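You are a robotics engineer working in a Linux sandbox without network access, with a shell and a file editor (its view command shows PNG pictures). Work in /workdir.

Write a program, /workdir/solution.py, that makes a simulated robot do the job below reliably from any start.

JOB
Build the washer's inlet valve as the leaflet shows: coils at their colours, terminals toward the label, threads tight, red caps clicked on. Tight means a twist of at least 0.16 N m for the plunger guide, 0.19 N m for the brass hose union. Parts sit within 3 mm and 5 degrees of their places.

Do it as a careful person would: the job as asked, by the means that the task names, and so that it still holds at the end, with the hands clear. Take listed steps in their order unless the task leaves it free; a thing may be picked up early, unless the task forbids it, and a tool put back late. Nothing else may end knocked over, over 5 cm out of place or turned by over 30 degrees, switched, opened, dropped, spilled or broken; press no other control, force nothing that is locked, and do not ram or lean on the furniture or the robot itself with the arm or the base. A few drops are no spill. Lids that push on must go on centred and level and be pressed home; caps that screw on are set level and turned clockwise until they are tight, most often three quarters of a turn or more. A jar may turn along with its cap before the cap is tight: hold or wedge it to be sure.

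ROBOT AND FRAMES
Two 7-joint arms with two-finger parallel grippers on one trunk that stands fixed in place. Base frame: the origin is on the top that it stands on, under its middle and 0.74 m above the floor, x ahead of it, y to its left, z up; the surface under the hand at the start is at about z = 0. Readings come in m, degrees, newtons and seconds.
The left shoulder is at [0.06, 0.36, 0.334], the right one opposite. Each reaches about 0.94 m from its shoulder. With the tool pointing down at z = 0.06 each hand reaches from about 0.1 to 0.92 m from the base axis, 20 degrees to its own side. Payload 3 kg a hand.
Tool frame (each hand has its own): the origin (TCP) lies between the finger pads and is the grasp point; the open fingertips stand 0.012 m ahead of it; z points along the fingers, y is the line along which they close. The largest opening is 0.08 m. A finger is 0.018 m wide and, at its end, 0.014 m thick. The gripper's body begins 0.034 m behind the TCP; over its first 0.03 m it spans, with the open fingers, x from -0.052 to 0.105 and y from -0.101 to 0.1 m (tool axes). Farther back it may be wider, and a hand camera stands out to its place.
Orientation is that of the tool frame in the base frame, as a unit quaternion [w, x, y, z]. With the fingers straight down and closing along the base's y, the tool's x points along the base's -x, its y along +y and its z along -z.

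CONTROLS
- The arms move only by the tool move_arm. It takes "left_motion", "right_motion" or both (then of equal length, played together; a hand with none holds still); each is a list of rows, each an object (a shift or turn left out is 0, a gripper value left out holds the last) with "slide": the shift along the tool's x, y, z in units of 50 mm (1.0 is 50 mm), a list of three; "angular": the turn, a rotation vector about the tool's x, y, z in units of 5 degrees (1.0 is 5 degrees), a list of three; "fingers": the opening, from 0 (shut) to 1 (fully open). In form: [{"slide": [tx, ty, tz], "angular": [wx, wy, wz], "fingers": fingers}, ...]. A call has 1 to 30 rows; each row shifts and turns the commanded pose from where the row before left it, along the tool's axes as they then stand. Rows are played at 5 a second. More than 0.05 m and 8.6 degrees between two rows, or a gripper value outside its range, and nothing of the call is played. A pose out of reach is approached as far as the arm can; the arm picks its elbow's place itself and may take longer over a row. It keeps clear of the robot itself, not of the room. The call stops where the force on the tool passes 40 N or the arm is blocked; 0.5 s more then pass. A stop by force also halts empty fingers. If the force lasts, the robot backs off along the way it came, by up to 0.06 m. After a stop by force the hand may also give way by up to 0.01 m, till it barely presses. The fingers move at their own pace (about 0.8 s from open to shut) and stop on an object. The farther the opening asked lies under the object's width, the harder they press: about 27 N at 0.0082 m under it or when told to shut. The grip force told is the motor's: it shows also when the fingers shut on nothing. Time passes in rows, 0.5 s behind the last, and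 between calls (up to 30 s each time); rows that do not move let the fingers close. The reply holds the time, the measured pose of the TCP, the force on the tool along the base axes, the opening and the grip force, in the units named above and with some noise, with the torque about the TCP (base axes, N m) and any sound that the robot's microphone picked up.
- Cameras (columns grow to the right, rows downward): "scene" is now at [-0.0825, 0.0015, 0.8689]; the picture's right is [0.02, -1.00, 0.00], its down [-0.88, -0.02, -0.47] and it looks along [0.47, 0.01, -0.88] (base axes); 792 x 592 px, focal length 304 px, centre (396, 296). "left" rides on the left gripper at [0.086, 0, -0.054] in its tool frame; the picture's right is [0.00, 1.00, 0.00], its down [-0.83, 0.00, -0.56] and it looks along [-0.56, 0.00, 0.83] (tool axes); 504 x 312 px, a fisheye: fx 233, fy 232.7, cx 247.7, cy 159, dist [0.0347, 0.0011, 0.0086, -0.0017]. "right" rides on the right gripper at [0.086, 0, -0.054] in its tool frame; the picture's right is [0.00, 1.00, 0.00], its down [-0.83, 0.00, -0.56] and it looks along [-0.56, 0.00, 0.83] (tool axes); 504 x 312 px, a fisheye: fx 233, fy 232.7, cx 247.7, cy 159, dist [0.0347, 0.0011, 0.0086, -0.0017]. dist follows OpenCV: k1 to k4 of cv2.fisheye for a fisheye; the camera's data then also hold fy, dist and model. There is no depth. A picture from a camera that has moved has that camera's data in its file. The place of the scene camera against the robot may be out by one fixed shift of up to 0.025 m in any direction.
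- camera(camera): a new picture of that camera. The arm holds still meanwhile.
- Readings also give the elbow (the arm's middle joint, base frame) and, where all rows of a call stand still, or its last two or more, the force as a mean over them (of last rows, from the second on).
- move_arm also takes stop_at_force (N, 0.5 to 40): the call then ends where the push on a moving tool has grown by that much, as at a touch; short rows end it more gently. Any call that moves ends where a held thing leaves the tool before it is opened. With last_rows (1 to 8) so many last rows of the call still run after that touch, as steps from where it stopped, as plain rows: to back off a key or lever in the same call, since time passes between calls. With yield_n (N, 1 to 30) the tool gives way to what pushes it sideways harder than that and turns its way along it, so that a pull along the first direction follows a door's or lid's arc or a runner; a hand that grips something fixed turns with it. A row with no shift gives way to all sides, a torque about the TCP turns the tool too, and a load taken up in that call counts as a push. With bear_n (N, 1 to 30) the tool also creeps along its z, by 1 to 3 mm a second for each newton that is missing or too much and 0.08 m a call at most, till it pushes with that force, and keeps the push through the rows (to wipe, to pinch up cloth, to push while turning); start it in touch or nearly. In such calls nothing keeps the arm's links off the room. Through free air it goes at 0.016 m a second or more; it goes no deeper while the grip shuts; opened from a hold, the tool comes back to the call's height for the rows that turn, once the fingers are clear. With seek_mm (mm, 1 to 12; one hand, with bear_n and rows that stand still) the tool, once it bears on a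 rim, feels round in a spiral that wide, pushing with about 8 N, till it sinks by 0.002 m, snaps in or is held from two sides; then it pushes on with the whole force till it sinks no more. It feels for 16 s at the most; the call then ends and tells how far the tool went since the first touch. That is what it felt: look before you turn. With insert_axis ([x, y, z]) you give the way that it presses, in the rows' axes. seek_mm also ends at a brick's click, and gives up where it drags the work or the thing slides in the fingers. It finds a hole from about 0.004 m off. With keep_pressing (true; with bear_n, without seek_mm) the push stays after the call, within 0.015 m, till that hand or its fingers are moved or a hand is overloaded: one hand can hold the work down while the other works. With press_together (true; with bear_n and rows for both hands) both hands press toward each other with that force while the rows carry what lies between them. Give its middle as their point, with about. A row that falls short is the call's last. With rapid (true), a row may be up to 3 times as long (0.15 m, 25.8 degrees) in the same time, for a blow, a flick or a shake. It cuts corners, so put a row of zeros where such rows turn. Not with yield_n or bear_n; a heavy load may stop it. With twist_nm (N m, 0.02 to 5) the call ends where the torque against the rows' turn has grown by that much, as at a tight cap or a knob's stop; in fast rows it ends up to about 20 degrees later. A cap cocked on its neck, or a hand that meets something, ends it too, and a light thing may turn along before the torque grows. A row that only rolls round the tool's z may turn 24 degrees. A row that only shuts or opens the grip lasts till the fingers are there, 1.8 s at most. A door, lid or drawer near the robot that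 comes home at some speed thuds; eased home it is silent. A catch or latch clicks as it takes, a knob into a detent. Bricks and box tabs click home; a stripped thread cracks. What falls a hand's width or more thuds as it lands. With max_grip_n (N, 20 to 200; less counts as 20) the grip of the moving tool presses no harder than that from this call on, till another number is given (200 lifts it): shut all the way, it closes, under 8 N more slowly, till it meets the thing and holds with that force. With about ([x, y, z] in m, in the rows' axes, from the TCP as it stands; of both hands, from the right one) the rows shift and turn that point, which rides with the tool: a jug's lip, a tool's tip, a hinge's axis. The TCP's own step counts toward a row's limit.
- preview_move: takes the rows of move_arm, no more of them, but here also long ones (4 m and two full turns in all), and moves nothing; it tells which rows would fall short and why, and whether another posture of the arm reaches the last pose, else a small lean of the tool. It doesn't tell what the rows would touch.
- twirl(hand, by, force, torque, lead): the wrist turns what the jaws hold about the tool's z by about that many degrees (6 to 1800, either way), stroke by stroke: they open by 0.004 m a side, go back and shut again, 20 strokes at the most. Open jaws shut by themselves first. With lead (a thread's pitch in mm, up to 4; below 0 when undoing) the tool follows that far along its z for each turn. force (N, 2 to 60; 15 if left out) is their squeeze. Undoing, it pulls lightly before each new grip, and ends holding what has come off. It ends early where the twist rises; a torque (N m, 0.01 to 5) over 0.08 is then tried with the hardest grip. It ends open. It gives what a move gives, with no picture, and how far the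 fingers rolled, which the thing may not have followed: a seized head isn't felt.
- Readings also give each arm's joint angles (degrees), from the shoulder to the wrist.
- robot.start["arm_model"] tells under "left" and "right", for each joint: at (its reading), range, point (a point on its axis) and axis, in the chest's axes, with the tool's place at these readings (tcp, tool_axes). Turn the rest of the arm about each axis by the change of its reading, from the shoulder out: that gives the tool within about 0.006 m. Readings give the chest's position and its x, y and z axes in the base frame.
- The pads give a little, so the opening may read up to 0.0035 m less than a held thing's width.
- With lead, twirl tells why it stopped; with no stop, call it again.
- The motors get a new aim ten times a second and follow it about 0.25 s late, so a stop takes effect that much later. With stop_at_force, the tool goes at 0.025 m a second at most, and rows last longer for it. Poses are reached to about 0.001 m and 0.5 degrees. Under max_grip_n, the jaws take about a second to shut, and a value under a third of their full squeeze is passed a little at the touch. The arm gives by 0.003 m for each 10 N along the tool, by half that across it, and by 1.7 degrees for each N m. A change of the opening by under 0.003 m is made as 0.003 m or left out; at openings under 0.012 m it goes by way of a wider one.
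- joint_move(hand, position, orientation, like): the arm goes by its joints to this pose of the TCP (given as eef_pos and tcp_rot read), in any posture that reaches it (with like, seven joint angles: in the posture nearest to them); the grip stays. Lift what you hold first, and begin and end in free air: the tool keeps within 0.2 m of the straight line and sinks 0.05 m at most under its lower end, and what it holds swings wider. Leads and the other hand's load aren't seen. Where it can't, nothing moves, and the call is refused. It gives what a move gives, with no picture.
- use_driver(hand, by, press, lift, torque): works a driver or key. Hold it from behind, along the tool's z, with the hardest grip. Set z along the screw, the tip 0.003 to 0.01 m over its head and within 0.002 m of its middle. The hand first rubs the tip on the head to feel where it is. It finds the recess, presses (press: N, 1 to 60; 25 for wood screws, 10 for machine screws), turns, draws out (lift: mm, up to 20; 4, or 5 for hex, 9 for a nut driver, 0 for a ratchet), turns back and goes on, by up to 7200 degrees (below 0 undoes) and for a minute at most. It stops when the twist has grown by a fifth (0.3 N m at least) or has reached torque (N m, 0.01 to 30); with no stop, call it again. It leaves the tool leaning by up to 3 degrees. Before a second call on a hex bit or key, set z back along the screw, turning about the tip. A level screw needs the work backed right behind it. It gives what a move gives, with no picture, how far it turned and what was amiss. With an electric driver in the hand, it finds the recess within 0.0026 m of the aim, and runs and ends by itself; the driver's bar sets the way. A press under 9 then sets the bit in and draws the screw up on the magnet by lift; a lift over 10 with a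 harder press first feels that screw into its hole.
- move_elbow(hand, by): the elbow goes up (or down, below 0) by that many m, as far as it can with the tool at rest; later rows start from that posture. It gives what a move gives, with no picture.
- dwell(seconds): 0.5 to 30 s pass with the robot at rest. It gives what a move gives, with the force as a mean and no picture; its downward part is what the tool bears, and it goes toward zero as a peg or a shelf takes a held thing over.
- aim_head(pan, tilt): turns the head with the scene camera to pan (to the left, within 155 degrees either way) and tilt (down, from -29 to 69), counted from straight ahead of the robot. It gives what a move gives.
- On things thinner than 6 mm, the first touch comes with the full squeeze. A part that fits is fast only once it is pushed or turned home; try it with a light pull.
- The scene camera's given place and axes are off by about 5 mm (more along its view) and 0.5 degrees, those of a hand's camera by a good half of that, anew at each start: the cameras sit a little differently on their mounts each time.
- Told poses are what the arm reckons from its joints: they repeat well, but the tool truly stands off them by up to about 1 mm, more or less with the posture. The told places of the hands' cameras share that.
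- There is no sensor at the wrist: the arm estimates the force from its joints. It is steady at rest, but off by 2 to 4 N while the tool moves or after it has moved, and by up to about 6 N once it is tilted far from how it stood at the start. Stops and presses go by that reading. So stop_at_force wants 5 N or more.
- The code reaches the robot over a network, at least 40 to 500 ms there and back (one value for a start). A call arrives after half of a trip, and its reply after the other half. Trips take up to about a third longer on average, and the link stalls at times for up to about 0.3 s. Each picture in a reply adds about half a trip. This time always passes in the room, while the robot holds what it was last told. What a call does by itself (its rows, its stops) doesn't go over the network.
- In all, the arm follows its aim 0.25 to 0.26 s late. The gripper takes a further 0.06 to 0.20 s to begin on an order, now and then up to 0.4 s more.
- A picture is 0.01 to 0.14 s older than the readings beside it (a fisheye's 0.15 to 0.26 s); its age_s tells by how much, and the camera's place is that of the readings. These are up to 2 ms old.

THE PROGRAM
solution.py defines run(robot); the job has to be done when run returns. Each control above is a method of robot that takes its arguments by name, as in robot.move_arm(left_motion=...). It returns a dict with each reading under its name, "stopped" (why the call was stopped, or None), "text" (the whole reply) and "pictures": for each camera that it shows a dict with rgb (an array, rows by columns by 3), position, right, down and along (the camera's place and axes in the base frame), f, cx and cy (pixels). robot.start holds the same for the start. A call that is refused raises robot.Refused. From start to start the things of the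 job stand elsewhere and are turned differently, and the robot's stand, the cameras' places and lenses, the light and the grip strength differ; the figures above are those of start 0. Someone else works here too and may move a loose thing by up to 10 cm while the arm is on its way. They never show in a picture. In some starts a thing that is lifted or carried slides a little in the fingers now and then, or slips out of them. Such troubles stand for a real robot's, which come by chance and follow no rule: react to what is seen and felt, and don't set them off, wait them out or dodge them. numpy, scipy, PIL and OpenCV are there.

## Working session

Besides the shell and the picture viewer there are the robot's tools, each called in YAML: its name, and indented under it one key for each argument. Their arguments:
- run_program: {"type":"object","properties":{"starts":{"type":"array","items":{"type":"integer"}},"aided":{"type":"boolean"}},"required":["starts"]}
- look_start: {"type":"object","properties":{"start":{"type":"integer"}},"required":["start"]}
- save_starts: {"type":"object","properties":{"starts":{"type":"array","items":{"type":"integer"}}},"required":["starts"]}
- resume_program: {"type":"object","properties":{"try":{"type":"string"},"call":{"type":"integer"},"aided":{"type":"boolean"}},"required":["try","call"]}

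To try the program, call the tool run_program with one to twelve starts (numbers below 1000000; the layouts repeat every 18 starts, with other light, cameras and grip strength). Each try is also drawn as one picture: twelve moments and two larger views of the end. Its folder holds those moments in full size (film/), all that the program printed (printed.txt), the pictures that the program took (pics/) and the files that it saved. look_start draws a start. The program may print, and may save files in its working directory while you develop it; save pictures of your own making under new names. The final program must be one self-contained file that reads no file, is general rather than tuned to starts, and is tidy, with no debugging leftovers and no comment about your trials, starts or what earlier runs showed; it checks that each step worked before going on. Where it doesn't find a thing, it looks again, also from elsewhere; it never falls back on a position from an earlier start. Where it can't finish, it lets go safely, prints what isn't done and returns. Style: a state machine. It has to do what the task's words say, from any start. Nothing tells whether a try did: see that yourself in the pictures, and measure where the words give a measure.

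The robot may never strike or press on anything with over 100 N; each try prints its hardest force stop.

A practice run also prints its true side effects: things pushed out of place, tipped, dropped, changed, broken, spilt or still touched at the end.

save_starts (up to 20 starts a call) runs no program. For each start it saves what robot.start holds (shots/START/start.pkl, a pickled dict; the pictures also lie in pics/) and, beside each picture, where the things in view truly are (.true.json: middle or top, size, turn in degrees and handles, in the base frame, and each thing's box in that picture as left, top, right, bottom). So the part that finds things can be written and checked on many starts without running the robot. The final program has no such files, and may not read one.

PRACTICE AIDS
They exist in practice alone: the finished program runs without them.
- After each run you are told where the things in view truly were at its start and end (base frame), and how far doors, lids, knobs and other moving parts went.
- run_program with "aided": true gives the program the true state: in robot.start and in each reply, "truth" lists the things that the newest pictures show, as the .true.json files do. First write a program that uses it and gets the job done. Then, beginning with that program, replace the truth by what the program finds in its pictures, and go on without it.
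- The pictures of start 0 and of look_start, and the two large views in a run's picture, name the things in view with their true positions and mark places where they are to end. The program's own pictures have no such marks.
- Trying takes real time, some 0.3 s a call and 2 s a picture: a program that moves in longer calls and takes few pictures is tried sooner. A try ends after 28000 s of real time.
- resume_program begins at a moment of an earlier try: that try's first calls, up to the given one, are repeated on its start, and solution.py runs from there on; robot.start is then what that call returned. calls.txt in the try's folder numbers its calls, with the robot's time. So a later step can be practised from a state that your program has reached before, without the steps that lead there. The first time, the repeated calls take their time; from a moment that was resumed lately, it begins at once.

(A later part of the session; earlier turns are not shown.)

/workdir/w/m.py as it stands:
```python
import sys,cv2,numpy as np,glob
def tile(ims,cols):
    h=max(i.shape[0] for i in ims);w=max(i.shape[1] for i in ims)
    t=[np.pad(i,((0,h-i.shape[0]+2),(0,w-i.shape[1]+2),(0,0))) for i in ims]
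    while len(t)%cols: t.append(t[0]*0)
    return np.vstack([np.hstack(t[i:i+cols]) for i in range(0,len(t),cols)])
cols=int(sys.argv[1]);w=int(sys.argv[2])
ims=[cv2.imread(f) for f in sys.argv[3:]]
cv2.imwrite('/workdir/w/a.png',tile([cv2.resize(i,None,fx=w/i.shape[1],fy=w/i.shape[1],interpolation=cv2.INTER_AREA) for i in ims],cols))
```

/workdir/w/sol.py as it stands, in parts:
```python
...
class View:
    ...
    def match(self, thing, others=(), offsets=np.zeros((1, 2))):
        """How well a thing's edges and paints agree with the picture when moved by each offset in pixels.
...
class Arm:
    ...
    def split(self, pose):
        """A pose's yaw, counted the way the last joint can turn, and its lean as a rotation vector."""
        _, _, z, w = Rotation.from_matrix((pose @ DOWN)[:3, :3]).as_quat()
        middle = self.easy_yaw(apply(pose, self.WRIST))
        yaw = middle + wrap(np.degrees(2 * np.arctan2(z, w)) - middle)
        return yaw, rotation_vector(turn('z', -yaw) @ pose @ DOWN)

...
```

```bash
cd /workdir; grep -v preview runs/051_start29/log.txt | cut -c1-200 | awk 'NR>20' | head -150
```

```text
   locate [(0.93, array([-0. ,  0.6,  0. ,  0. ,  0. , -0. ]))] []
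   grasp 0.88 refit [ 0.   0.1  0.2  0.   0.  -0. ] off [ 7.3  0.7  1.  -0.2  0.1 -0.2]
   width 27.40 28.40 36.80
   in hand 0.89 0.74 [ 0.6  0.4 -0.1 -0.  -0.5  0.6] 27.40 36.90
   in hand 0.90 0.80 [-0.5 -0.2 -0.2 -0.   0.1 -0. ] 27.40 37.00
   touch 0.36 [0.4 0. ] [1.1, 2.1, -0.4] True 
== [66] diaphragm t178 right cost 42 at [332.1 281.9   4. ] lean 0>0 yaw 45>45 tilt -0>-0 aside 0 to [364.8  58.8  46. ] q3 18.80
   locate [(0.84, array([0.1, 0.1, 0. , 0. , 0. , 0. ]))] []
   grasp 0.72 refit [-0.4 -0.4  0.6  0.   0.   0. ] off [-0.6  0.1  0.9  0.  -0.  -0.4]
   width 12.50 15.50 1.70
   in hand 0.62 0.44 [-0.3  0.  -0.1  0.  -1.3  0. ] 12.50 1.30
   in hand 0.45 0.29 [-0.1 -0.   0.  -0.  -0.5  0. ] 12.50 1.80
   valve [0.1 0.1 0.1 0.  0.  0. ]
   touch -0.01 [-0.4 -0.5] [1.7, 1.4, -0.1] True 
   check 0.75 0.74 [-0.4  0.2 -0.2  0.   0.   0. ]
== [88] diaphragm t217 right cost 24 at [288.  294.8   4. ] lean 0>0 yaw 45>45 tilt -0>-0 aside 0 to [364.6   0.8  46. ] q3 20.10
   locate [(0.83, array([-0.1,  0.1,  0. ,  0. ,  0. ,  0. ]))] []
   grasp 0.75 refit [-0.4 -0.4  0.8  0.   0.   0. ] off [-0.5 -0.3 -0.1  0.1 -0.1  0.3]
   width 13.20 15.50 1.60
   rises [0 3 0 0 0 3 0 0 1 0 5 0 0 6 4 0 0]
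   in hand 0.20 0.07 [-0.2 -0.2 -0.3  0.  -1.   0. ] 12.90 0.00
!! GRASP: the diaphragm is not in the fingers
[100]
[101]
search diaphragm [287.7 295.   47.3] 0.80@[288. 295.  11.]/1 0.16@[382. 297.  13.]/101 0.12@[400. 299.  13.]/102 0.11@[367. 300.  13.]/100 0.10@[347. 304.  13.]/101
   confirm 0.83@[287.7 295.   11.2]/0 0.28@[285.5 293.3  11.8]/175 0.83@[287.7 295.   11.3]/0 0.47@[288.7 295.6  13.5]/21 0.31@[287.4 294.1  13.3]/103 0.28@[285.5 293.3  11.8]/176 0.69@[287.7 295.   1
== [121] diaphragm t315 right cost 25 at [287.7 295.    4.3] lean 0>0 yaw 105>120 tilt -0>-0 aside 0 to [364.6   0.8  46. ] q3 34.00
   locate [(0.84, array([-0.4,  0.1,  0. ,  0. ,  0. ,  0. ]))] []
   grasp 0.72 refit [ 0.1 -0.3  0.3  0.   0.   0. ] off [-0.1  0.4  0.  -0.1  0.1  0.3]
   width 12.50 15.50 1.70
   rises [48  3  2  0  0  0  0  0  2 20 37 57 48 23  6  1  1]
   in hand 0.75 0.62 [-0.4  0.4 -0.6  0.   0.9 -0. ] 12.50 2.00
   rises [35  5  5  3  1  0  0  0  0  0  0 14 35 44 21 10  2]
   in hand 0.44 0.29 [-0.2  0.2 -0.1  0.   1.2 -0. ] 12.50 1.80
   valve [ 0.  -0.5  0.6  0.   0.   0.1]
   touch -1.38 [-0.3  0.6] [1.8, 3.8, 0.0] False 
   check 0.77 0.75 [0.2 0.5 0.3 0.  0.  0. ]
== [143] diaphragm t13 left cost 126 at [243.9 307.9   4. ] lean 0>0 yaw 30>30 tilt 40>40 aside 0 to [364.5 -57.2  46. ] q3 -21.40
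   valve view 0.52 [366.1   2.3]
   valve view 0.47 [368.1  -1.7]
   valve view 0.45 [365.6  -2.7]
   valve view 0.33 [361.6  -0.7]
   valve view 0.38 [362.1   1.3]
calibrated left [365.4   0. ] 0.09 [-1.8 -1.6  3.4  0.3  0.1  0.2]
   locate [(0.91, array([ 1.1, -0.1,  0. ,  0. ,  0. ,  0. ]))] []
   grasp 0.82 refit [ 0.4  0.1 -1.1  0.   0.   0. ] off [ 0.4 -0.3 -0.9 -0.1  0.  -0.1]
   width 12.50 15.50 2.10
   in hand 0.60 0.40 [ 0.1 -0.2 -0.2  0.  -0.6 -0. ] 12.50 2.20
   rises [35 58 61 60 59 58 55 51 49 46 44 42 35 25  0  0  0]
   in hand 0.70 0.63 [ 0.2  0.2 -9.7 -0.   0.4 -0. ] 12.50 1.70
   valve [ 0.7  0.5  0.3  0.   0.  -0. ]
   touch -2.05 [0.6 0.8] [1.7, 0.1, -3.8] False 
   check 0.90 0.90 [-0.4  0.6 -1.1  0.   0.   0. ]
== [186] plunger t444 left cost 22 at [340.1 210.8   4. ] lean 0>0 yaw -30>-30 tilt -0>-0 aside 0 to [364.8  58.8  51. ] q3 119.70
   locate [(0.47, array([ 1.1, -0.6,  0. ,  0. ,  0. ,  0. ]))] []
   grasp 0.47 refit [-0.3  0.1  0.3  0.   0.   0. ] off [-0.5 -0.1 -0.2  0.1  0.3  0.3]
   width 8.90 10 44.30
   rises [39  2  2  2  1  3  4  4  6  8 11 18 39 48 51 25 11]
   in hand 0.55 0.51 [ 0.   0.2  0.3 -0.  -0.5 -0. ] 8.90 44.20
   in hand 0.58 0.58 [ 0.1  0.3 -0.1  0.   0.5 -0. ] 8.90 44.00
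   valve [ 0.3 -0.   0.1  0.   0.  -0. ]
   touch 0.06 [-0.  -0.5] [1.6, 1.5, 3.1] True 
   check 0.78 0.78 [-0.3 -0.5  0.5  0.   0.   0. ]
== [208] plunger t367 right cost 31 at [292.  224.8   4. ] lean 0>0 yaw 15>15 tilt -0>-0 aside 0 to [364.6   0.8  51. ] q3 20.40
   straightened [-43.1, -30.8, -0.7, 149.4, -0.6, 61.2, -3.3]
   locate [(0.48, array([-0. ,  0.1,  0. ,  0. ,  0. ,  0. ]))] []
   grasp 0.48 refit [-0.4 -0.1  0.7  0.   0.   0. ] off [ 0.5  0.1  0.6  0.  -0.2 -0.2]
   width 8.90 10 43.50
   in hand 0.59 0.59 [-0.1  0.1 -0.2  0.  -0.9 -0. ] 8.90 44.30
   rises [19  0  0  0  0  0  0  0  0  1  0  2 19 34 39 28 14]
   in hand 0.50 0.35 [ 0.1  0.2  2.3  0.  -0.9 -0. ] 8.90 44.00
   valve [ 0.4  0.1  0.5  0.   0.  -0. ]
   touch 1.70 [-0.2 -0.3] [0.7, 1.1, 0.9] True 
   in hand 0.41 0.23 [-0.1  0.   0.   0.  -0.2  0. ] 8.90 43.60
   seek 1.73 [-1.7 -1.6] None 
   seek 2.03 [-0.6 -2.8] stopped in row 10 (right hand): it sank and bears again, or is held from two sides; the commanded pose is now the measured one 
   check 0.68 0.68 [ 0.4 -0.4 -0.5  0.   0.   0. ]
== [241] plunger t579 right cost 33 at [244.3 238.9   4. ] lean 0>0 yaw 0>-0 tilt 12>12 aside 0 to [364.5 -57.2  51. ] q3 123.40
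   straightened [47.1, -13.6, 2.5, 132.5, 0.3, 61.0, 33.8]
   locate [(0.47, array([ 0.1, -0.3,  0. ,  0. ,  0. ,  0. ]))] []
   grasp 0.18 refit [-0.1  0.1  0.   0.   0.   0. ] off [-0.3  0.1  0.2 -0.   0.3 -0.2]
   width 8.90 10 44.00
   in hand 0.46 0.00 [ 0.3  0.3  0.2 -0.   0.1 -0. ] 8.90 43.80
   rises [15  0  0  0  7 16 21 17 13 18 23 27 15  0  0  0  0]
   in hand 0.75 0.14 [ 0.5  0.1 -0.4 -0.   0.1  0. ] 8.90 43.70
   valve [ 0.7 -0.1  0.1  0.   0.   0. ]
   touch -1.23 [ 0.2 -0.7] [0.5, 2.2, 1.6] False 
   check 0.81 0.58 [-0.2 -0.5 -0.1  0.   0.   0. ]
== [266] plunger guide t628 right cost 0 at [ 414.8 -205.7    4. ] lean 0>0 yaw 0>-0 tilt -0>-0 aside 0 to [364.8  58.8  49. ] q3 6.30
   locate [(0.45, array([0.3, 0.7, 0. , 0. , 0. , 0. ]))] []
   grasp 0.31 refit [-0.  -0.1  0.   0.   0.   0. ] off [-0.3 -0.4 -0.6 -0.1  0.1 -0.2]
   width 15.20 15.70 40.00
   rises [18  0  4  7  6  7  7  5  5  8 10 12 18 22 21 17 10]
   in hand 0.48 0.24 [ 0.   0.8  0.2  0.  -2.  -0. ] 15.20 39.90
   in hand 0.66 0.28 [ 0.4 -0.3  0.1 -0.  -0.9 -0. ] 15.20 40.30
   valve [-0.1 -0.2  0.2  0.   0.  -0. ]
   touch 2.42 [-1.2  0.4] [0.4, 0.4, -0.3] True 
   in hand 0.64 0.43 [ 0.6 -0.1 -0.5  0.  -0.2 -0. ] 15.20 40.00
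   seek -3.25 [ 0.8 -0.7] stopped in row 10 (right hand): it sank and bears again, or is held from two sides; the commanded pose is now the measured one 
   check 0.53 0.33 [ 0.3  0.1 -0.1  0.   0.   0. ]
[291]
   stroke 189.82 6
[339]
   stroke 119.82 6
   turn 1 [-0.5 -0.3 -0.3 -0.1 -0.4  2.3] 33.30 stopped in row 3 (right hand): the torque grew by the amount 
   turn 2 [-0.4 -0.1 -0.3 -0.2  0.1  1.5] 33.30 stopped in row 3 (right hand): the torque grew by the amount 
   check 0.50 0.31 [ 0.1 -0.  -0.8  0.   0.   0. ]
== [356] plunger guide t886 right cost 5 at [ 350.6 -193.9    4. ] lean 0>0 yaw 105>105 tilt -0>-0 aside 0 to [364.6   0.8  49. ] q3 18.50
   locate [(0.47, array([-0.2, -0.5,  0. ,  0. ,  0. ,  0. ]))] []
   grasp 0.39 refit [ 0.1 -0.1  0.6  0.   0.   0. ] off [-0.1  0.2 -0.3 -0.2 -0.4 -0.1]
   width 15.20 15.70 34.90
   rises [30 10 12 16 16 15 13 14 12 13 15 20 30 35 34 30 24]
   in hand 0.55 0.41 [ 0.   0.   0.2  0.  -2.4 -0. ] 15.20 35.30
   rises [ 8  6  5  6  7  5  7  9 10 10  9  8  8  7  9  5  6]
   in hand 0.09 0.06 [-0.2 -0.1 -0.5  0.  -1.9 -0. ] 14.90 33.00
   valve [-0.2 -0.3  0.2  0.   0.  -0.1]
   touch 7.81 [0.6 1.6] [0.6, 2.4, 2.0] True 
   rises [1 4 3 4 5 7 8 6 3 3 4 3 1 2 2 4 3]
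   in hand 0.14 0.08 [-0.1 -0.  -6.   0.  -0.1  0. ] 14.90 32.20
   seek -6.22 [0.5 2.7] stopped in row 10 (right hand): it sank and bears again, or is held from two sides; the commanded pose is now the measured one 
   rises [4 6 6 6 5 4 4 3 2 2 1 0 0 0 0 0 0 0]
   check 0.11 0.05 [ 0.3 -0.2 -0.7  0.   0.   0. ]
   rises [4 5 4 4 4 4 3 3 3 2 1 1 1 0 0 0 0 0]
   check 0.09 0.04 [ 0.1  0.3 -1.4  0.   0.   0. ]
   rises [2 4 3 4 3 2 2 2 2 1 0 1 0 0 0 0 0 0]
   check 0.07 0.03 [-0.  -0.1 -0.9  0.   0.   0. ]
   rises [2 3 2 3 2 2 1 1 1 1 0 0 0 0 0 0 0 0]
   check 0.04 0.02 [ 0.   0.1 -0.2  0.   0.   0. ]
!! CHECK: the plunger guide is not seen at its place
[392]
[393]
search plunger guide [364.6   0.8  49. ] 0.10@[361. -18.  66.]/179 0.10@[374. -30.  67.]/1 0.09@[ 357. -101.   65.]/2 0.08@[357. -35.  65.]/177 0.08@[298.   5.  79.]/1
[402]
search plunger guide [324.6   0.9   0. ] 0.13@[373. -13.  54.]/90 0.12@[372. -29.  65.]/1 0.09@[368. -11.  67.]/90 0.09@[379. -29.  52.]/104 0.08@[378.  85.  65.]/1
[412]
search plunger guide [484.6   0.4   0. ] 0.14@[374. -15.  65.]/1 0.12@[366. -18.  54.]/89 0.11@[373. -28.  66.]/1 0.10@[366.  -6.  75.]/105 0.09@[538. -14.  14.]/106
[422]
search plunger guide [ 324.2 -159.1    0. ] 0.11@[ 286. -159.   19.]/106 0.11@[ 269. -169.   21.]/90 0.09@[ 264. -157.   32.]/179 0.08@[ 266. -155.   32.]/1 0.07@[ 312. -179.   18.]/106
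[431]
search plunger guide [325.1 160.9   0. ] 0.08@[374.  78.  52.]/102 0.07@[367.  93.  66.]/0 0.07@[374.  78.  66.]/1 0.06@[373.  59. 114.]/105 0.06@[395. 246.  34.]/1
[442]
search plunger guide [ 484.2 -159.6    0. ] 0.08@[ 480. -258.   18.]/103 0.07@[ 484. -239.   19.]/105 0.07@[ 498. -208.   22.]/90 0.06@[ 528. -205.   14.]/106 0.06@[ 542. -195.   28.]/2
[452]
```

```bash
cd /workdir; python3 w/m.py 4 420 runs/051_start33/dbg_03[1-9]*.jpg runs/051_start33/dbg_040*.jpg runs/051_start33/dbg_047*.jpg runs/051_start33/dbg_049*.jpg
```

```text
(no output)
```

View /workdir/w/a.png

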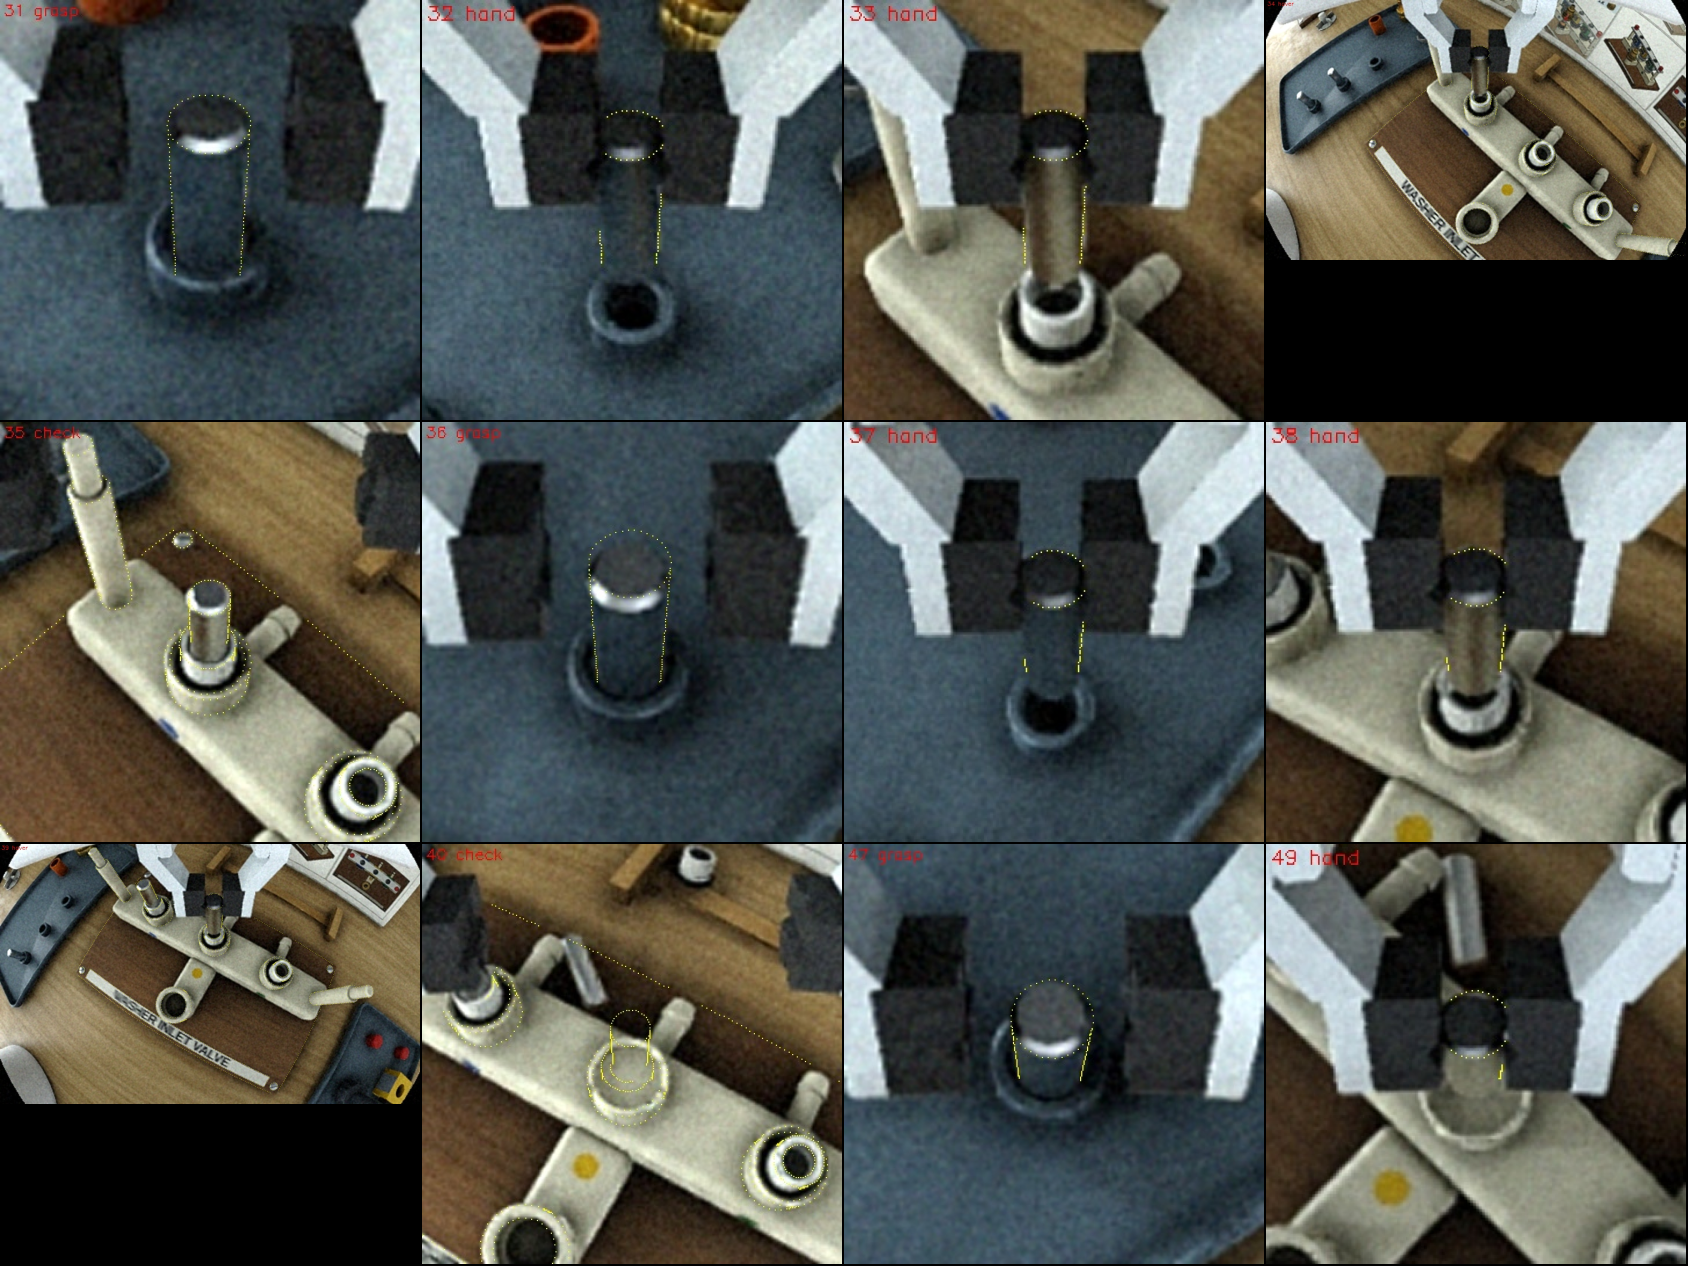

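```bash
cd /workdir; ls runs/051_start29/ | grep dbg | sed -n '40,62p' | tr '\n' ' '; python3 w/m.py 4 420 $(ls runs/051_start29/dbg_* | sed -n '43,54p')
```

```text
dbg_040_grasp.jpg dbg_041_hand.jpg dbg_042_hand.jpg dbg_043_hover.jpg dbg_044_hand.jpg dbg_045_check.jpg dbg_046_check.jpg dbg_047_grasp.jpg dbg_048_hand.jpg dbg_049_hand.jpg dbg_050_hover.jpg dbg_051_hand.jpg dbg_052_check.jpg dbg_053_check.jpg dbg_054_check.jpg dbg_055_check.jpg 
```

View /workdir/w/a.png

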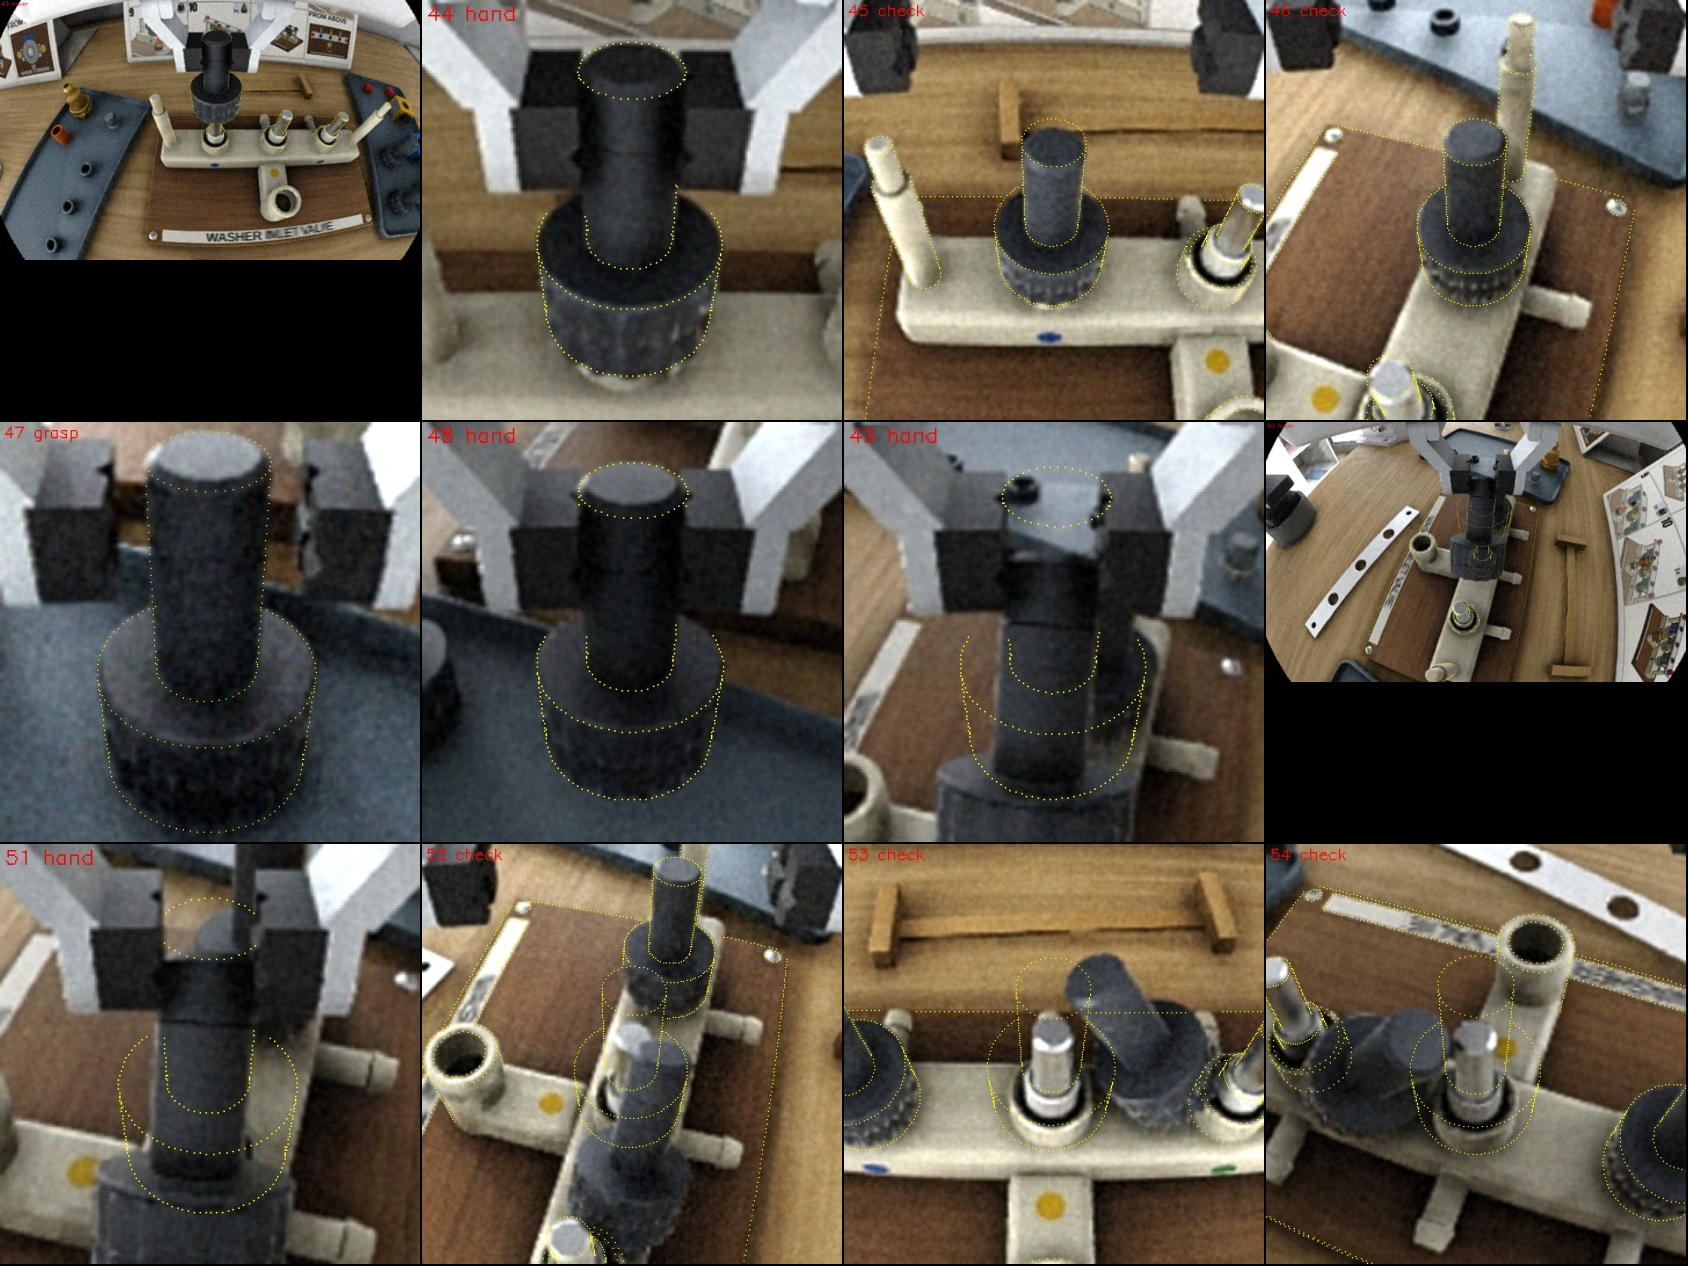

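```bash
cd /workdir; cat > w/t40.py <<'E'
import re,glob,collections,numpy as np
rows=[]
for f in sorted(glob.glob('runs/*/log.txt')):
    run=f.split('/')[1]
    if int(run[:3])<28: continue
    kind=None;n=0
    for l in open(f):
        m=re.match(r'== \[\d+\] (.*?) t\d+',l)
        if m: kind=m.group(1);n=0;ly='lean 0>0' not in l
        m=re.match(r'   in hand ([\d.]+) ([\d.]+) \[(.*?)\] ([\d.]+) ([\d.]+)',l)
        if m:
            n+=1;v=np.array(m.group(3).split(),float);rows.append((run,kind,n,float(m.group(1)),float(m.group(2)),v,float(m.group(4)),float(m.group(5)),ly))
print(len(rows),len({r[0] for r in rows}))
by=collections.defaultdict(list)
for r in rows:
    if not r[8]: by[r[1].split()[-1]].append(r[3])
for k,v in by.items(): print(k,len(v),np.percentile(v,[0,2,5,10,50]).round(2))
for r in rows:
    if (abs(r[5][2])>1.8 or r[3]<0.3 or abs(r[5][4])>3) and not r[8]: print(*r[:8])
E
python3 w/t40.py; grep -c 'slipped' runs/0[3-5]*/log.txt | grep -v ':0' | tr '\n' ' '
```

```text
631 29
bar 43 [0.8  0.83 0.84 0.85 0.89]
diaphragm 80 [0.   0.21 0.3  0.37 0.54]
plunger 78 [0.14 0.23 0.29 0.36 0.5 ]
guide 78 [0.09 0.2  0.41 0.47 0.57]
coil 73 [0.6  0.64 0.67 0.69 0.77]
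cap 44 [0.4  0.46 0.47 0.49 0.56]
limiter 19 [0.68 0.69 0.71 0.72 0.76]
strainer 18 [0.44 0.44 0.45 0.51 0.62]
union 18 [0.34 0.35 0.36 0.39 0.55]
043_start24 diaphragm 2 0.61 0.31 [ 0.3  0.  -4.7  0.   0.7  0. ] 13.0 1.4
043_start26 plunger 2 0.5 0.17 [ -0.3   0.1 -10.1  -0.    0.5  -0. ] 8.5 44.5
043_start26 plunger 1 0.44 0.09 [ 0.4  0.  -2.6 -0.  -0.3 -0. ] 8.8 44.6
043_start26 plunger 2 0.55 0.0 [ 0.7  0.3 -3.2 -0.  -0.4  0. ] 8.6 45.2
043_start27 plunger 1 0.14 0.05 [ 0.3 -0.1  0.2  0.  -0.  -0. ] 8.9 43.8
050_start11 diaphragm 2 0.24 0.15 [-0.1 -0.  -0.3  0.   0.  -0. ] 11.1 3.9
050_start11 diaphragm 2 0.54 0.5 [-0.5  0.2 -7.1  0.   0.6  0. ] 12.6 1.6
050_start28 diaphragm 3 0.4 0.27 [-0.2 -0.4 -7.1  0.   1.1  0. ] 12.4 0.9
050_start28 plunger 1 0.83 0.83 [ 0.4 -0.2  2.2  0.   0.5 -0. ] 9.2 21.9
051_start29 diaphragm 1 0.2 0.07 [-0.2 -0.2 -0.3  0.  -1.   0. ] 12.9 0.0
051_start29 diaphragm 2 0.7 0.63 [ 0.2  0.2 -9.7 -0.   0.4 -0. ] 12.5 1.7
051_start29 plunger 2 0.5 0.35 [ 0.1  0.2  2.3  0.  -0.9 -0. ] 8.9 44.0
051_start29 plunger guide 2 0.09 0.06 [-0.2 -0.1 -0.5  0.  -1.9 -0. ] 14.9 33.0
051_start29 plunger guide 3 0.14 0.08 [-0.1 -0.  -6.   0.  -0.1  0. ] 14.9 32.2
051_start30 diaphragm 1 0.52 0.44 [-0.   0.4 -2.  -0.  -0.3  0. ] 13.0 1.8
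051_start30 diaphragm 1 0.59 0.39 [-0.4  0.2 -2.4 -0.   0.6  0. ] 11.9 2.2
051_start31 diaphragm 2 0.49 0.28 [ 0.3  0.  -3.9 -0.  -1.3  0. ] 12.2 1.3
051_start31 plunger guide 1 0.26 0.16 [ 0.3  0.1  0.2 -0.  -0.3 -0. ] 14.6 26.4
051_start32 plunger 1 0.29 0.0 [ 0.5 -0.1 -0.6 -0.   0.1 -0. ] 9.2 23.8
051_start32 plunger 1 0.2 0.05 [ 0.2 -0.1  0.1 -0.   0.1 -0. ] 9.2 24.2
051_start32 plunger 2 0.43 0.09 [ 0.7  0.1 -2.5  0.   0.6 -0. ] 9.2 24.3
051_start33 diaphragm 2 0.0 0.0 [-0.2 -0.1 -0.1 -0.   0.5  0. ] 12.2 0.1
051_start33 diaphragm 2 0.22 0.06 [-0.2 -0.2 -0.1 -0.  -0.8 -0. ] 12.6 1.4
051_start33 plunger 1 0.44 0.06 [ 0.6  0.6 -3.7 -0.  -1.4 -0. ] 9.0 22.8
051_start33 plunger 2 0.25 0.0 [ 0.1  0.   0.  -0.   0.5 -0. ] 9.1 23.1
051_start34 diaphragm 2 0.6 0.45 [ 0.3  0.3 -6.2  0.  -0.5 -0. ] 12.9 1.5
051_start34 diaphragm 1 0.72 0.58 [ 0.   0.1 -9.3 -0.  -3.  -0. ] 12.9 1.9
051_start34 plunger 2 0.26 0.0 [ 0.2  0.   0.1  0.  -0.2  0. ] 8.7 23.3
runs/034_start1/log.txt:2 runs/034_start15/log.txt:1 runs/041_start20/log.txt:2 runs/043_start25/log.txt:3 runs/043_start26/log.txt:2 runs/046_start6/log.txt:1 runs/049_start13/log.txt:1 runs/051_start31/log.txt:1 
```

```bash
cd /workdir; for s in 31 32 34 30; do echo "--- $s"; grep -v preview runs/051_start$s/log.txt | grep -B3 -A3 -E '^(!!|   STOP|   go)' | cut -c1-260 | head -60; done
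```

```text
--- 31
   width 15.30 15.70 29.40
   rises [15 18 16 17 17 16 15 16 17 16 15 15 15 15 14 14 12]
   in hand 0.26 0.16 [ 0.3  0.1  0.2 -0.  -0.3 -0. ] 14.60 26.40
   STOP move_arm ['right_motion'] stopped in row 9 (right hand): the held thing left the tool; the commanded pose is now the measured one [-0.2, 2.2, 0.5]
!! INSERT: the part slipped out of the fingers
[248]
[248]
search plunger guide [369.5 -77.5 166.2] 0.16@[ 337. -190.   33.]/179 0.13@[ 382. -195.   20.]/91 0.12@[ 370. -197.   21.]/91 0.11@[ 418. -183.   33.]/179 0.09@[ 355. -194.   21.]/90
--
   straightened [-42.9, -30.6, -0.9, 149.2, -0.6, 61.5, -3.2]
   locate [(0.52, array([ 0.5,  0.4, -1.7, -0.2,  0. , -0. ]))] []
   met [ -6.1   0.7 -12.4  -0.1  -0.4  -0.1] [-0.4, 1.6, 2.1] stopped in row 12 (right hand): the force on the tool changed by as much as was asked; the commanded pose now lies on the row's line, as far along as the tool got
!! GRASP: the fingers met something on their way down
[502]
== [503] plunger guide t1144 left cost 504 at [ 339.  -197.9   26.3] lean 105>23 yaw -230>-60 tilt -20>62 aside 0 to [188.1 -86.    6.7] q3 -0.90
   locate [(0.61, array([-0.2, -1. ,  0.7,  0.2,  0. ,  0. ]))] []
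--- 32
   turn 2 [-0.2 -0.3  0.1 -0.4  0.1  6.8] 32.60 stopped in row 6 (right hand): the torque grew by the amount 
   check 0.48 0.30 [-0.1  0.2 -1.8  0.   0.   0. ]
== [310] plunger guide t253 left cost 46 at [ 271.7 -234.9    4. ] lean 0>0 yaw 0>0 tilt -0>-0 aside 0 to [364.3   0.1  49. ] q3 21.30
   go None [ -3.4  23.2 -16.1  -0.1   0.5  -1.3] [-86.2, -31.2, 154.8, 113.0, 20.5, 40.3, 57.2]
!! LOCATE: the left hand did not get where it was sent
[317]
== [318] plunger guide t618 left cost 19 at [ 271.7 -234.9    4. ] lean 0>0 yaw 0>0 tilt -0>-0 aside 0 to [364.3   0.1  49. ] q3 151.70
   straightened [65.9, 10.4, 3.7, 104.0, -0.4, 65.5, 70.9]
--
   touch 8.83 [-0.1 -0.5] [-0.7, -0.5, -0.3] True 
   rises [37  6  7  8  9 11  9  9  4  0  0 21 37 54 43 20  4]
   in hand 0.56 0.52 [ 0.3  0.   0.4  0.  -0.5 -0. ] 15.30 20.00
   STOP move_arm ['left_motion', 'bear_n', 'insert_axis', 'seek_mm'] stopped in row 10 (left hand): the force on the tool passed its limit at 40 N (the readings are from after the stop); the commanded pose is now the measured one [-1.3, 1.0, 1.3]
   seek -3.43 [-1.2 -0.8] stopped in row 10 (left hand): the force on the tool passed its limit at 40 N (the readings are from after the stop); the commanded pose is now the measured one snap
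   check 0.69 0.56 [ 0.2 -0.4  0.2  0.   0.   0. ]
== [661] red cap t1330 left cost 10 at [ 403.6 -212.7    4. ] lean 0>0 yaw -195>-195 tilt -0>-0 aside 0 to [ 364.5 -101.9   94. ] q3 73.40
--- 34
--- 30
   check 0.76 0.76 [ 0.1 -0.4  0.4  0.   0.   0. ]
== [134] diaphragm t222 left cost 182 at [190.8 255.5   4. ] lean 0>0 yaw 15>15 tilt 47>47 aside 0 to [364.4 -58.2  46. ] q3 21.10
   locate [(0.03, array([-5.1, -2.9,  0. ,  0. ,  0. ,  0. ]))] []
!! LOCATE: the diaphragm is no longer where it was
[143]
[144]
search diaphragm [190.8 255.5   4. ] 0.80@[252. 234.  10.]/3 0.11@[150. 278.  11.]/99 0.11@[263. 172.  22.]/100 0.11@[227. 183.  11.]/176 0.10@[163. 210.  21.]/100
```

```bash
cd /workdir; grep -v preview runs/051_start31/log.txt | awk '/== \[2[2-4][0-9]\]/{p=1} p' | grep -vE '^\[' | cut -c1-190 | head -110; ls runs/051_start31/ | grep dbg | sed -n '33,46p' | tr '\n' ' '
```

```text
== [234] plunger guide t423 right cost 2 at [ 375.8 -209.6    4. ] lean 0>0 yaw 30>30 tilt -0>-0 aside 0 to [363.5  59.9  49. ] q3 64.40
   locate [(0.62, array([-0.4, -3.1,  0. ,  0. ,  0. ,  0. ]))] []
   grasp 0.45 refit [0.1 0.2 0.1 0.  0.  0. ] off [ 0.2  0.1  0.2  0.1  0.1 -0.3]
   width 15.30 15.70 29.40
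   rises [15 18 16 17 17 16 15 16 17 16 15 15 15 15 14 14 12]
   in hand 0.26 0.16 [ 0.3  0.1  0.2 -0.  -0.3 -0. ] 14.60 26.40
   STOP move_arm ['right_motion'] stopped in row 9 (right hand): the held thing left the tool; the commanded pose is now the measured one [-0.2, 2.2, 0.5]
!! INSERT: the part slipped out of the fingers
search plunger guide [369.5 -77.5 166.2] 0.16@[ 337. -190.   33.]/179 0.13@[ 382. -195.   20.]/91 0.12@[ 370. -197.   21.]/91 0.11@[ 418. -183.   33.]/179 0.09@[ 355. -194.   21.]/90
   confirm 0.01@[ 334.4 -186.1   32.5]/179 0.04@[ 332.3 -192.3   32.1]/1 0.05@[ 332.1 -192.4   31.7]/1 0.15@[ 336.1 -190.3   20. ]/89 0.11@[ 333.5 -193.6   18.1]/105 0.03@[ 334.5 -186.    32
search plunger guide [323.6   1.8   0. ] 0.09@[ 366. -102.  122.]/89 0.07@[378.  86.  64.]/1 0.07@[366. -60.  87.]/1 0.05@[362.  18.  51.]/105 0.05@[367.   0.  78.]/0
search plunger guide [ 323.7 -158.2    0. ] 0.46@[ 357. -220.   18.]/104 0.18@[ 334. -212.   21.]/87 0.17@[ 353. -238.   21.]/90 0.14@[ 381. -216.   20.]/92 0.14@[ 346. -226.   19.]/103
   confirm 0.52@[ 357.6 -220.5   18.7]/105 0.06@[ 354.1 -225.2   18.2]/75 0.03@[ 359.3 -220.5   32.5]/1 0.33@[ 359.5 -221.9   20.1]/91 0.52@[ 357.5 -220.5   18.7]/105 0.06@[ 357.6 -217.2   3
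== [296] plunger guide t353 left cost 30 at [ 310.9 -221.8    4. ] lean 0>0 yaw 0>0 tilt -0>-0 aside 0 to [363.5  59.9  49. ] q3 -1.70
   straightened [-42.9, -30.8, -1.1, 149.3, -0.3, 61.3, -3.8]
   locate [(0.51, array([ 0.9, -0.2,  0. ,  0. ,  0. ,  0. ]))] []
   grasp 0.35 refit [ 0.8 -0.  -0.5  0.   0.   0. ] off [ 1.1 -0.8 -0.8  0.  -0.  -0.2]
   width 15.30 15.70 26.70
   in hand 0.40 0.22 [-0.5  0.8  0.3 -0.  -1.6  0. ] 15.30 27.00
   in hand 0.65 0.30 [-0.2  0.2 -0.1  0.  -0.2  0. ] 15.30 26.70
   valve [ 0.2  0.2 -0.4  0.   0.  -0. ]
   touch 1.69 [ 0.1 -0.6] [0.7, -0.1, 1.6] True 
   in hand 0.56 0.38 [-0.5  0.  -0.   0.  -0.4 -0. ] 15.30 26.90
   seek -2.43 [0.7 0.2] stopped in row 10 (left hand): it sank and bears again, or is held from two sides; the commanded pose is now the measured one 
   rises [29 34 34 33 31 29 28 27 25 23 20 17 15 14 12 12 11 10]
   check 0.54 0.33 [ 0.7 -0.  -1.9  0.   0.   0. ]
   stroke 0.04 6
   stroke -59.96 6
   turn 1 [0.5 0.2 0.4 0.1 0.1 1. ] 33.00 stopped in row 2 (left hand): the torque grew by the amount  
   turn 2 [ 0.6  0.4 -0.  -0.1  0.1  3.2] 32.60 stopped in row 4 (left hand): the torque grew by the amount  
   check 0.51 0.35 [0.3 0.1 0.2 0.  0.  0. ]
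== [394] plunger guide t888 left cost 33 at [ 246.7 -234.     4. ] lean 0>0 yaw 0>0 tilt 12>12 aside 0 to [363.6   1.9  49. ] q3 80.20
   locate [(0.44, array([ 0.2, -0.4,  0. ,  0. ,  0. ,  0. ]))] []
   grasp 0.34 refit [0.  0.1 0.1 0.  0.  0. ] off [-0.6 -0.4 -0.2 -0.4 -0.3 -0.1]
   width 15.30 15.70 28.10
   in hand 0.50 0.26 [-0.   0.6 -0.   0.  -1.7 -0. ] 15.30 28.10
   in hand 0.63 0.26 [ 0.2  0.2 -0.2 -0.  -0.6 -0. ] 15.30 28.00
   valve [ 0.5 -0.2 -0.1  0.   0.  -0.1]
   touch 2.45 [-1.6  0.3] [1.6, 0.5, 1.2] True 
   in hand 0.61 0.37 [ 0.4  0.1 -0.1  0.  -0.4 -0. ] 15.30 28.70
   seek -2.52 [ 0.3 -0.2] stopped in row 10 (left hand): it sank and bears again, or is held from two sides; the commanded pose is now the measured one 
   check 0.64 0.35 [ 0.2 -0.1 -2.3  0.   0.   0. ]
   stroke 0.01 6
   stroke -49.99 6
   turn 1 [-0.3 -0.1  0.5  0.   0.   3. ] 32.60 stopped in row 3 (left hand): the torque grew by the amount  
   turn 2 [-0.9  0.1 -0.6  0.   0.  13.5] 32.60 stopped in row 9 (left hand): the torque grew by the amount  
   check 0.54 0.34 [0.2 0.3 0.  0.  0.  0. ]
== [488] plunger guide t648 right cost 765 at [ 339.8 -199.5   26.3] lean 105>0 yaw 130>180 tilt -28>77 aside 0 to [363.6 -56.1  49. ] q3 -1.10
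   straightened [-42.9, -30.6, -0.9, 149.2, -0.6, 61.5, -3.2]
   locate [(0.52, array([ 0.5,  0.4, -1.7, -0.2,  0. , -0. ]))] []
   met [ -6.1   0.7 -12.4  -0.1  -0.4  -0.1] [-0.4, 1.6, 2.1] stopped in row 12 (right hand): the force on the tool changed by as much as was asked; the commanded pose now lies on the row's 
!! GRASP: the fingers met something on their way down
== [503] plunger guide t1144 left cost 504 at [ 339.  -197.9   26.3] lean 105>23 yaw -230>-60 tilt -20>62 aside 0 to [188.1 -86.    6.7] q3 -0.90
   locate [(0.61, array([-0.2, -1. ,  0.7,  0.2,  0. ,  0. ]))] []
   ends 0.39 0.00
   grasp 0.51 refit [-0.3 -0.   0.2  0.   0.   0. ] off [-0.5  0.3  0.8  0.1  0.2  0.1]
   width 14.60 15.17 27.20
   in hand 0.55 0.54 [-0.  -0.   0.4 -0.   2.3  0. ] 14.60 27.10
   in hand 0.42 0.18 [-0.2 -0.1 -0.2  0.   0.9  0. ] 14.60 26.40
   touch -0.39 [ 0.5 -0. ] [1.1, 1.1, 2.1] True 
search plunger guide [182.9 -76.2  32.9] 0.46@[191. -91.  28.]/1 0.12@[ 228. -187.   15.]/105 0.11@[203. -95.  29.]/1 0.09@[259. -52.  14.]/106 0.08@[179. -87.  29.]/2
   confirm 0.49@[191.6 -91.   28.4]/1 0.08@[191.5 -91.7  28.1]/179 0.49@[191.6 -91.   28.4]/1 0.06@[185.2 -91.8  17.1]/89 0.08@[186.1 -92.2  14.9]/105 0.08@[192.7 -91.9  28.1]/180 0.25@[190.
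== [548] plunger guide t1317 left cost 40 at [191.6 -91.   -0.1] lean 0>0 yaw 0>0 tilt 12>12 aside 0 to [363.6 -56.1  49. ] q3 50.10
   locate [(0.64, array([-0.1,  0.1,  0. ,  0. ,  0. ,  0. ]))] []
   grasp 0.31 refit [ 0.4  0.  -0.2  0.   0.   0. ] off [ 0.7  0.7  0.4  0.3 -0.1  0.2]
   width 15.30 15.70 31.40
   in hand 0.56 0.28 [ 0.4  0.8 -0.2 -0.  -2.3 -0. ] 15.30 31.00
   in hand 0.60 0.25 [ 0.2  0.1 -0.  -0.   0.1 -0. ] 15.30 31.00
   valve [ 0.6  0.2  0.3  0.   0.  -0.1]
   touch 1.72 [-1.1 -0.4] [1.1, -1.7, 3.4] True 
   in hand 0.57 0.34 [ 0.  -0.3 -0.3 -0.  -0.2 -0. ] 15.30 31.40
   check 0.58 0.28 [ 0.2 -0.6  0.2  0.   0.   0. ]
   stroke -0.01 6
   stroke -60.01 6
   turn 1 [-0.2  0.1  0.2  0.  -0.2  2.3] 33.30 stopped in row 3 (left hand): the torque grew by the amount  
   turn 2 [ 0.3  0.2 -0.5 -0.2 -0.   0.4] 33.30 stopped in row 2 (left hand): the torque grew by the amount  
   check 0.58 0.34 [ 0.1 -0.  -0.6  0.   0.   0. ]
== [641] yellow coil t1550 left cost 1 at [ 417.1 -267.8    4. ] lean 0>0 yaw -86>-90 tilt -0>-0 aside 0 to [363.6   1.9  63. ] q3 25.40
   locate [(0.82, array([ 0.3, -1.9,  0. ,  0. ,  0. ,  0.3]))] []
   grasp 0.45 refit [ 0.2  0.4  0.8  0.   0.  -0. ] off [ 1.1  0.2  1.4 -0.2  0.2 -0.1]
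   width 35.40 36 26.70
   in hand 0.81 0.45 [ 0.1 -0.4 -0.2 -0.   1.1 -0.2] 35.40 26.90
   in hand 0.77 0.46 [-0.   0.   0.  -0.  -0.8 -0.3] 35.40 26.70
   valve [ 0.1  0.1 -0.1  0.   0.   0. ]
   touch 1.29 [ 0.3 -0.7] [1.1, 1.8, 8.5] False 
   check 0.78 0.52 [ 0.9 -0.5  0.7  0.   0.   1.8]
   check 0.76 0.45 [-0.2 -0.4  0.8  0.   0.   1.6]
== [674] blue coil t1606 left cost 2 at [ 342.8 -281.7    4. ] lean 0>0 yaw -71>-90 tilt -0>-0 aside 0 to [363.5  59.9  63. ] q3 29.50
   locate [(0.8, array([-0.1, -1.7,  0. ,  0. ,  0. , -0. ]))] []
   grasp 0.47 refit [0.  0.4 0.9 0.  0.  0. ] off [-0.1  0.7  0.4 -0.1  0.3  0.4]
   width 35.40 36 26.30
   in hand 0.81 0.45 [ 0.4 -0.1  0.5 -0.  -1.5 -0.1] 35.40 27.10
   in hand 0.73 0.46 [-0.2 -0.5 -0.2  0.  -0.3 -0.1] 35.40 27.00
   valve [ 0.1 -0.2 -0.1  0.   0.  -0.1]
   touch 0.75 [ 0.2 -0.3] [0.1, -3.4, 3.6] True 
   check 0.68 0.42 [ 0.8  0.2  0.5  0.   0.  -4.8]
   check 0.71 0.46 [-0.1 -0.4  0.7  0.   0.   0.1]
== [707] green coil t1658 left cost 48 at [ 268.2 -295.7    4. ] lean 0>0 yaw -75>-90 tilt -0>-0 aside 0 to [363.6 -56.1  63. ] q3 28.00
   locate [(0.77, array([-0.1, -1.1,  0. ,  0. ,  0. ,  0.3]))] []
   grasp 0.55 refit [ 0.2  0.5  0.9  0.   0.  -0.2] off [ 0.   0.3  0.3 -0.2  0.1 -0.1]
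   width 35.00 36 32.70
   in hand 0.79 0.49 [ 0.8 -0.5 -0.2  0.  -0.9  0.1] 35.00 32.90
   rises [39  4  4  4  7  6  6  7  8 10 22 35 39 45 24 17 20]
   in hand 0.75 0.40 [ 0.1 -0.2  0.  -0.   1.   0.1] 35.00 32.50
   valve [ 0.2  0.3 -0.1  0.   0.   0. ]
   touch 0.56 [ 0.6 -0.2] [0.3, -1.4, 2.7] True 
   check 0.62 0.35 [ 0.5 -0.4  0.5  0.   0.   0.1]
== [730] clamp bar t1698 left cost 2 at [206.8  33.2   0. ] lean 0>0 yaw -75>-90 tilt -0>-0 aside 0 to [363.6   1.9  89. ] q3 32.30
   locate [(0.92, array([-0.1,  0.4,  0. ,  0. ,  0. , -0.2]))] []
   grasp 0.85 refit [ 0.1 -0.4 -0.1  0.   0.  -0. ] off [ 0.  -0.2 -0.2  0.1 -0.1  0. ]
dbg_033_check.jpg dbg_034_grasp.jpg dbg_035_hand.jpg dbg_036_confirm.jpg dbg_037_confirm.jpg dbg_038_confirm.jpg dbg_039_confirm.jpg dbg_040_confirm.jpg dbg_041_confirm.jpg dbg_042_grasp.jpg dbg_043_hand.jpg dbg_044_hand.jpg dbg_045_hover.jpg dbg_046_hand.jpg 
```

```bash
cd /workdir; python3 w/m.py 4 420 $(ls runs/051_start31/dbg_* | sed -n '33,44p')
```

```text
(no output)
```

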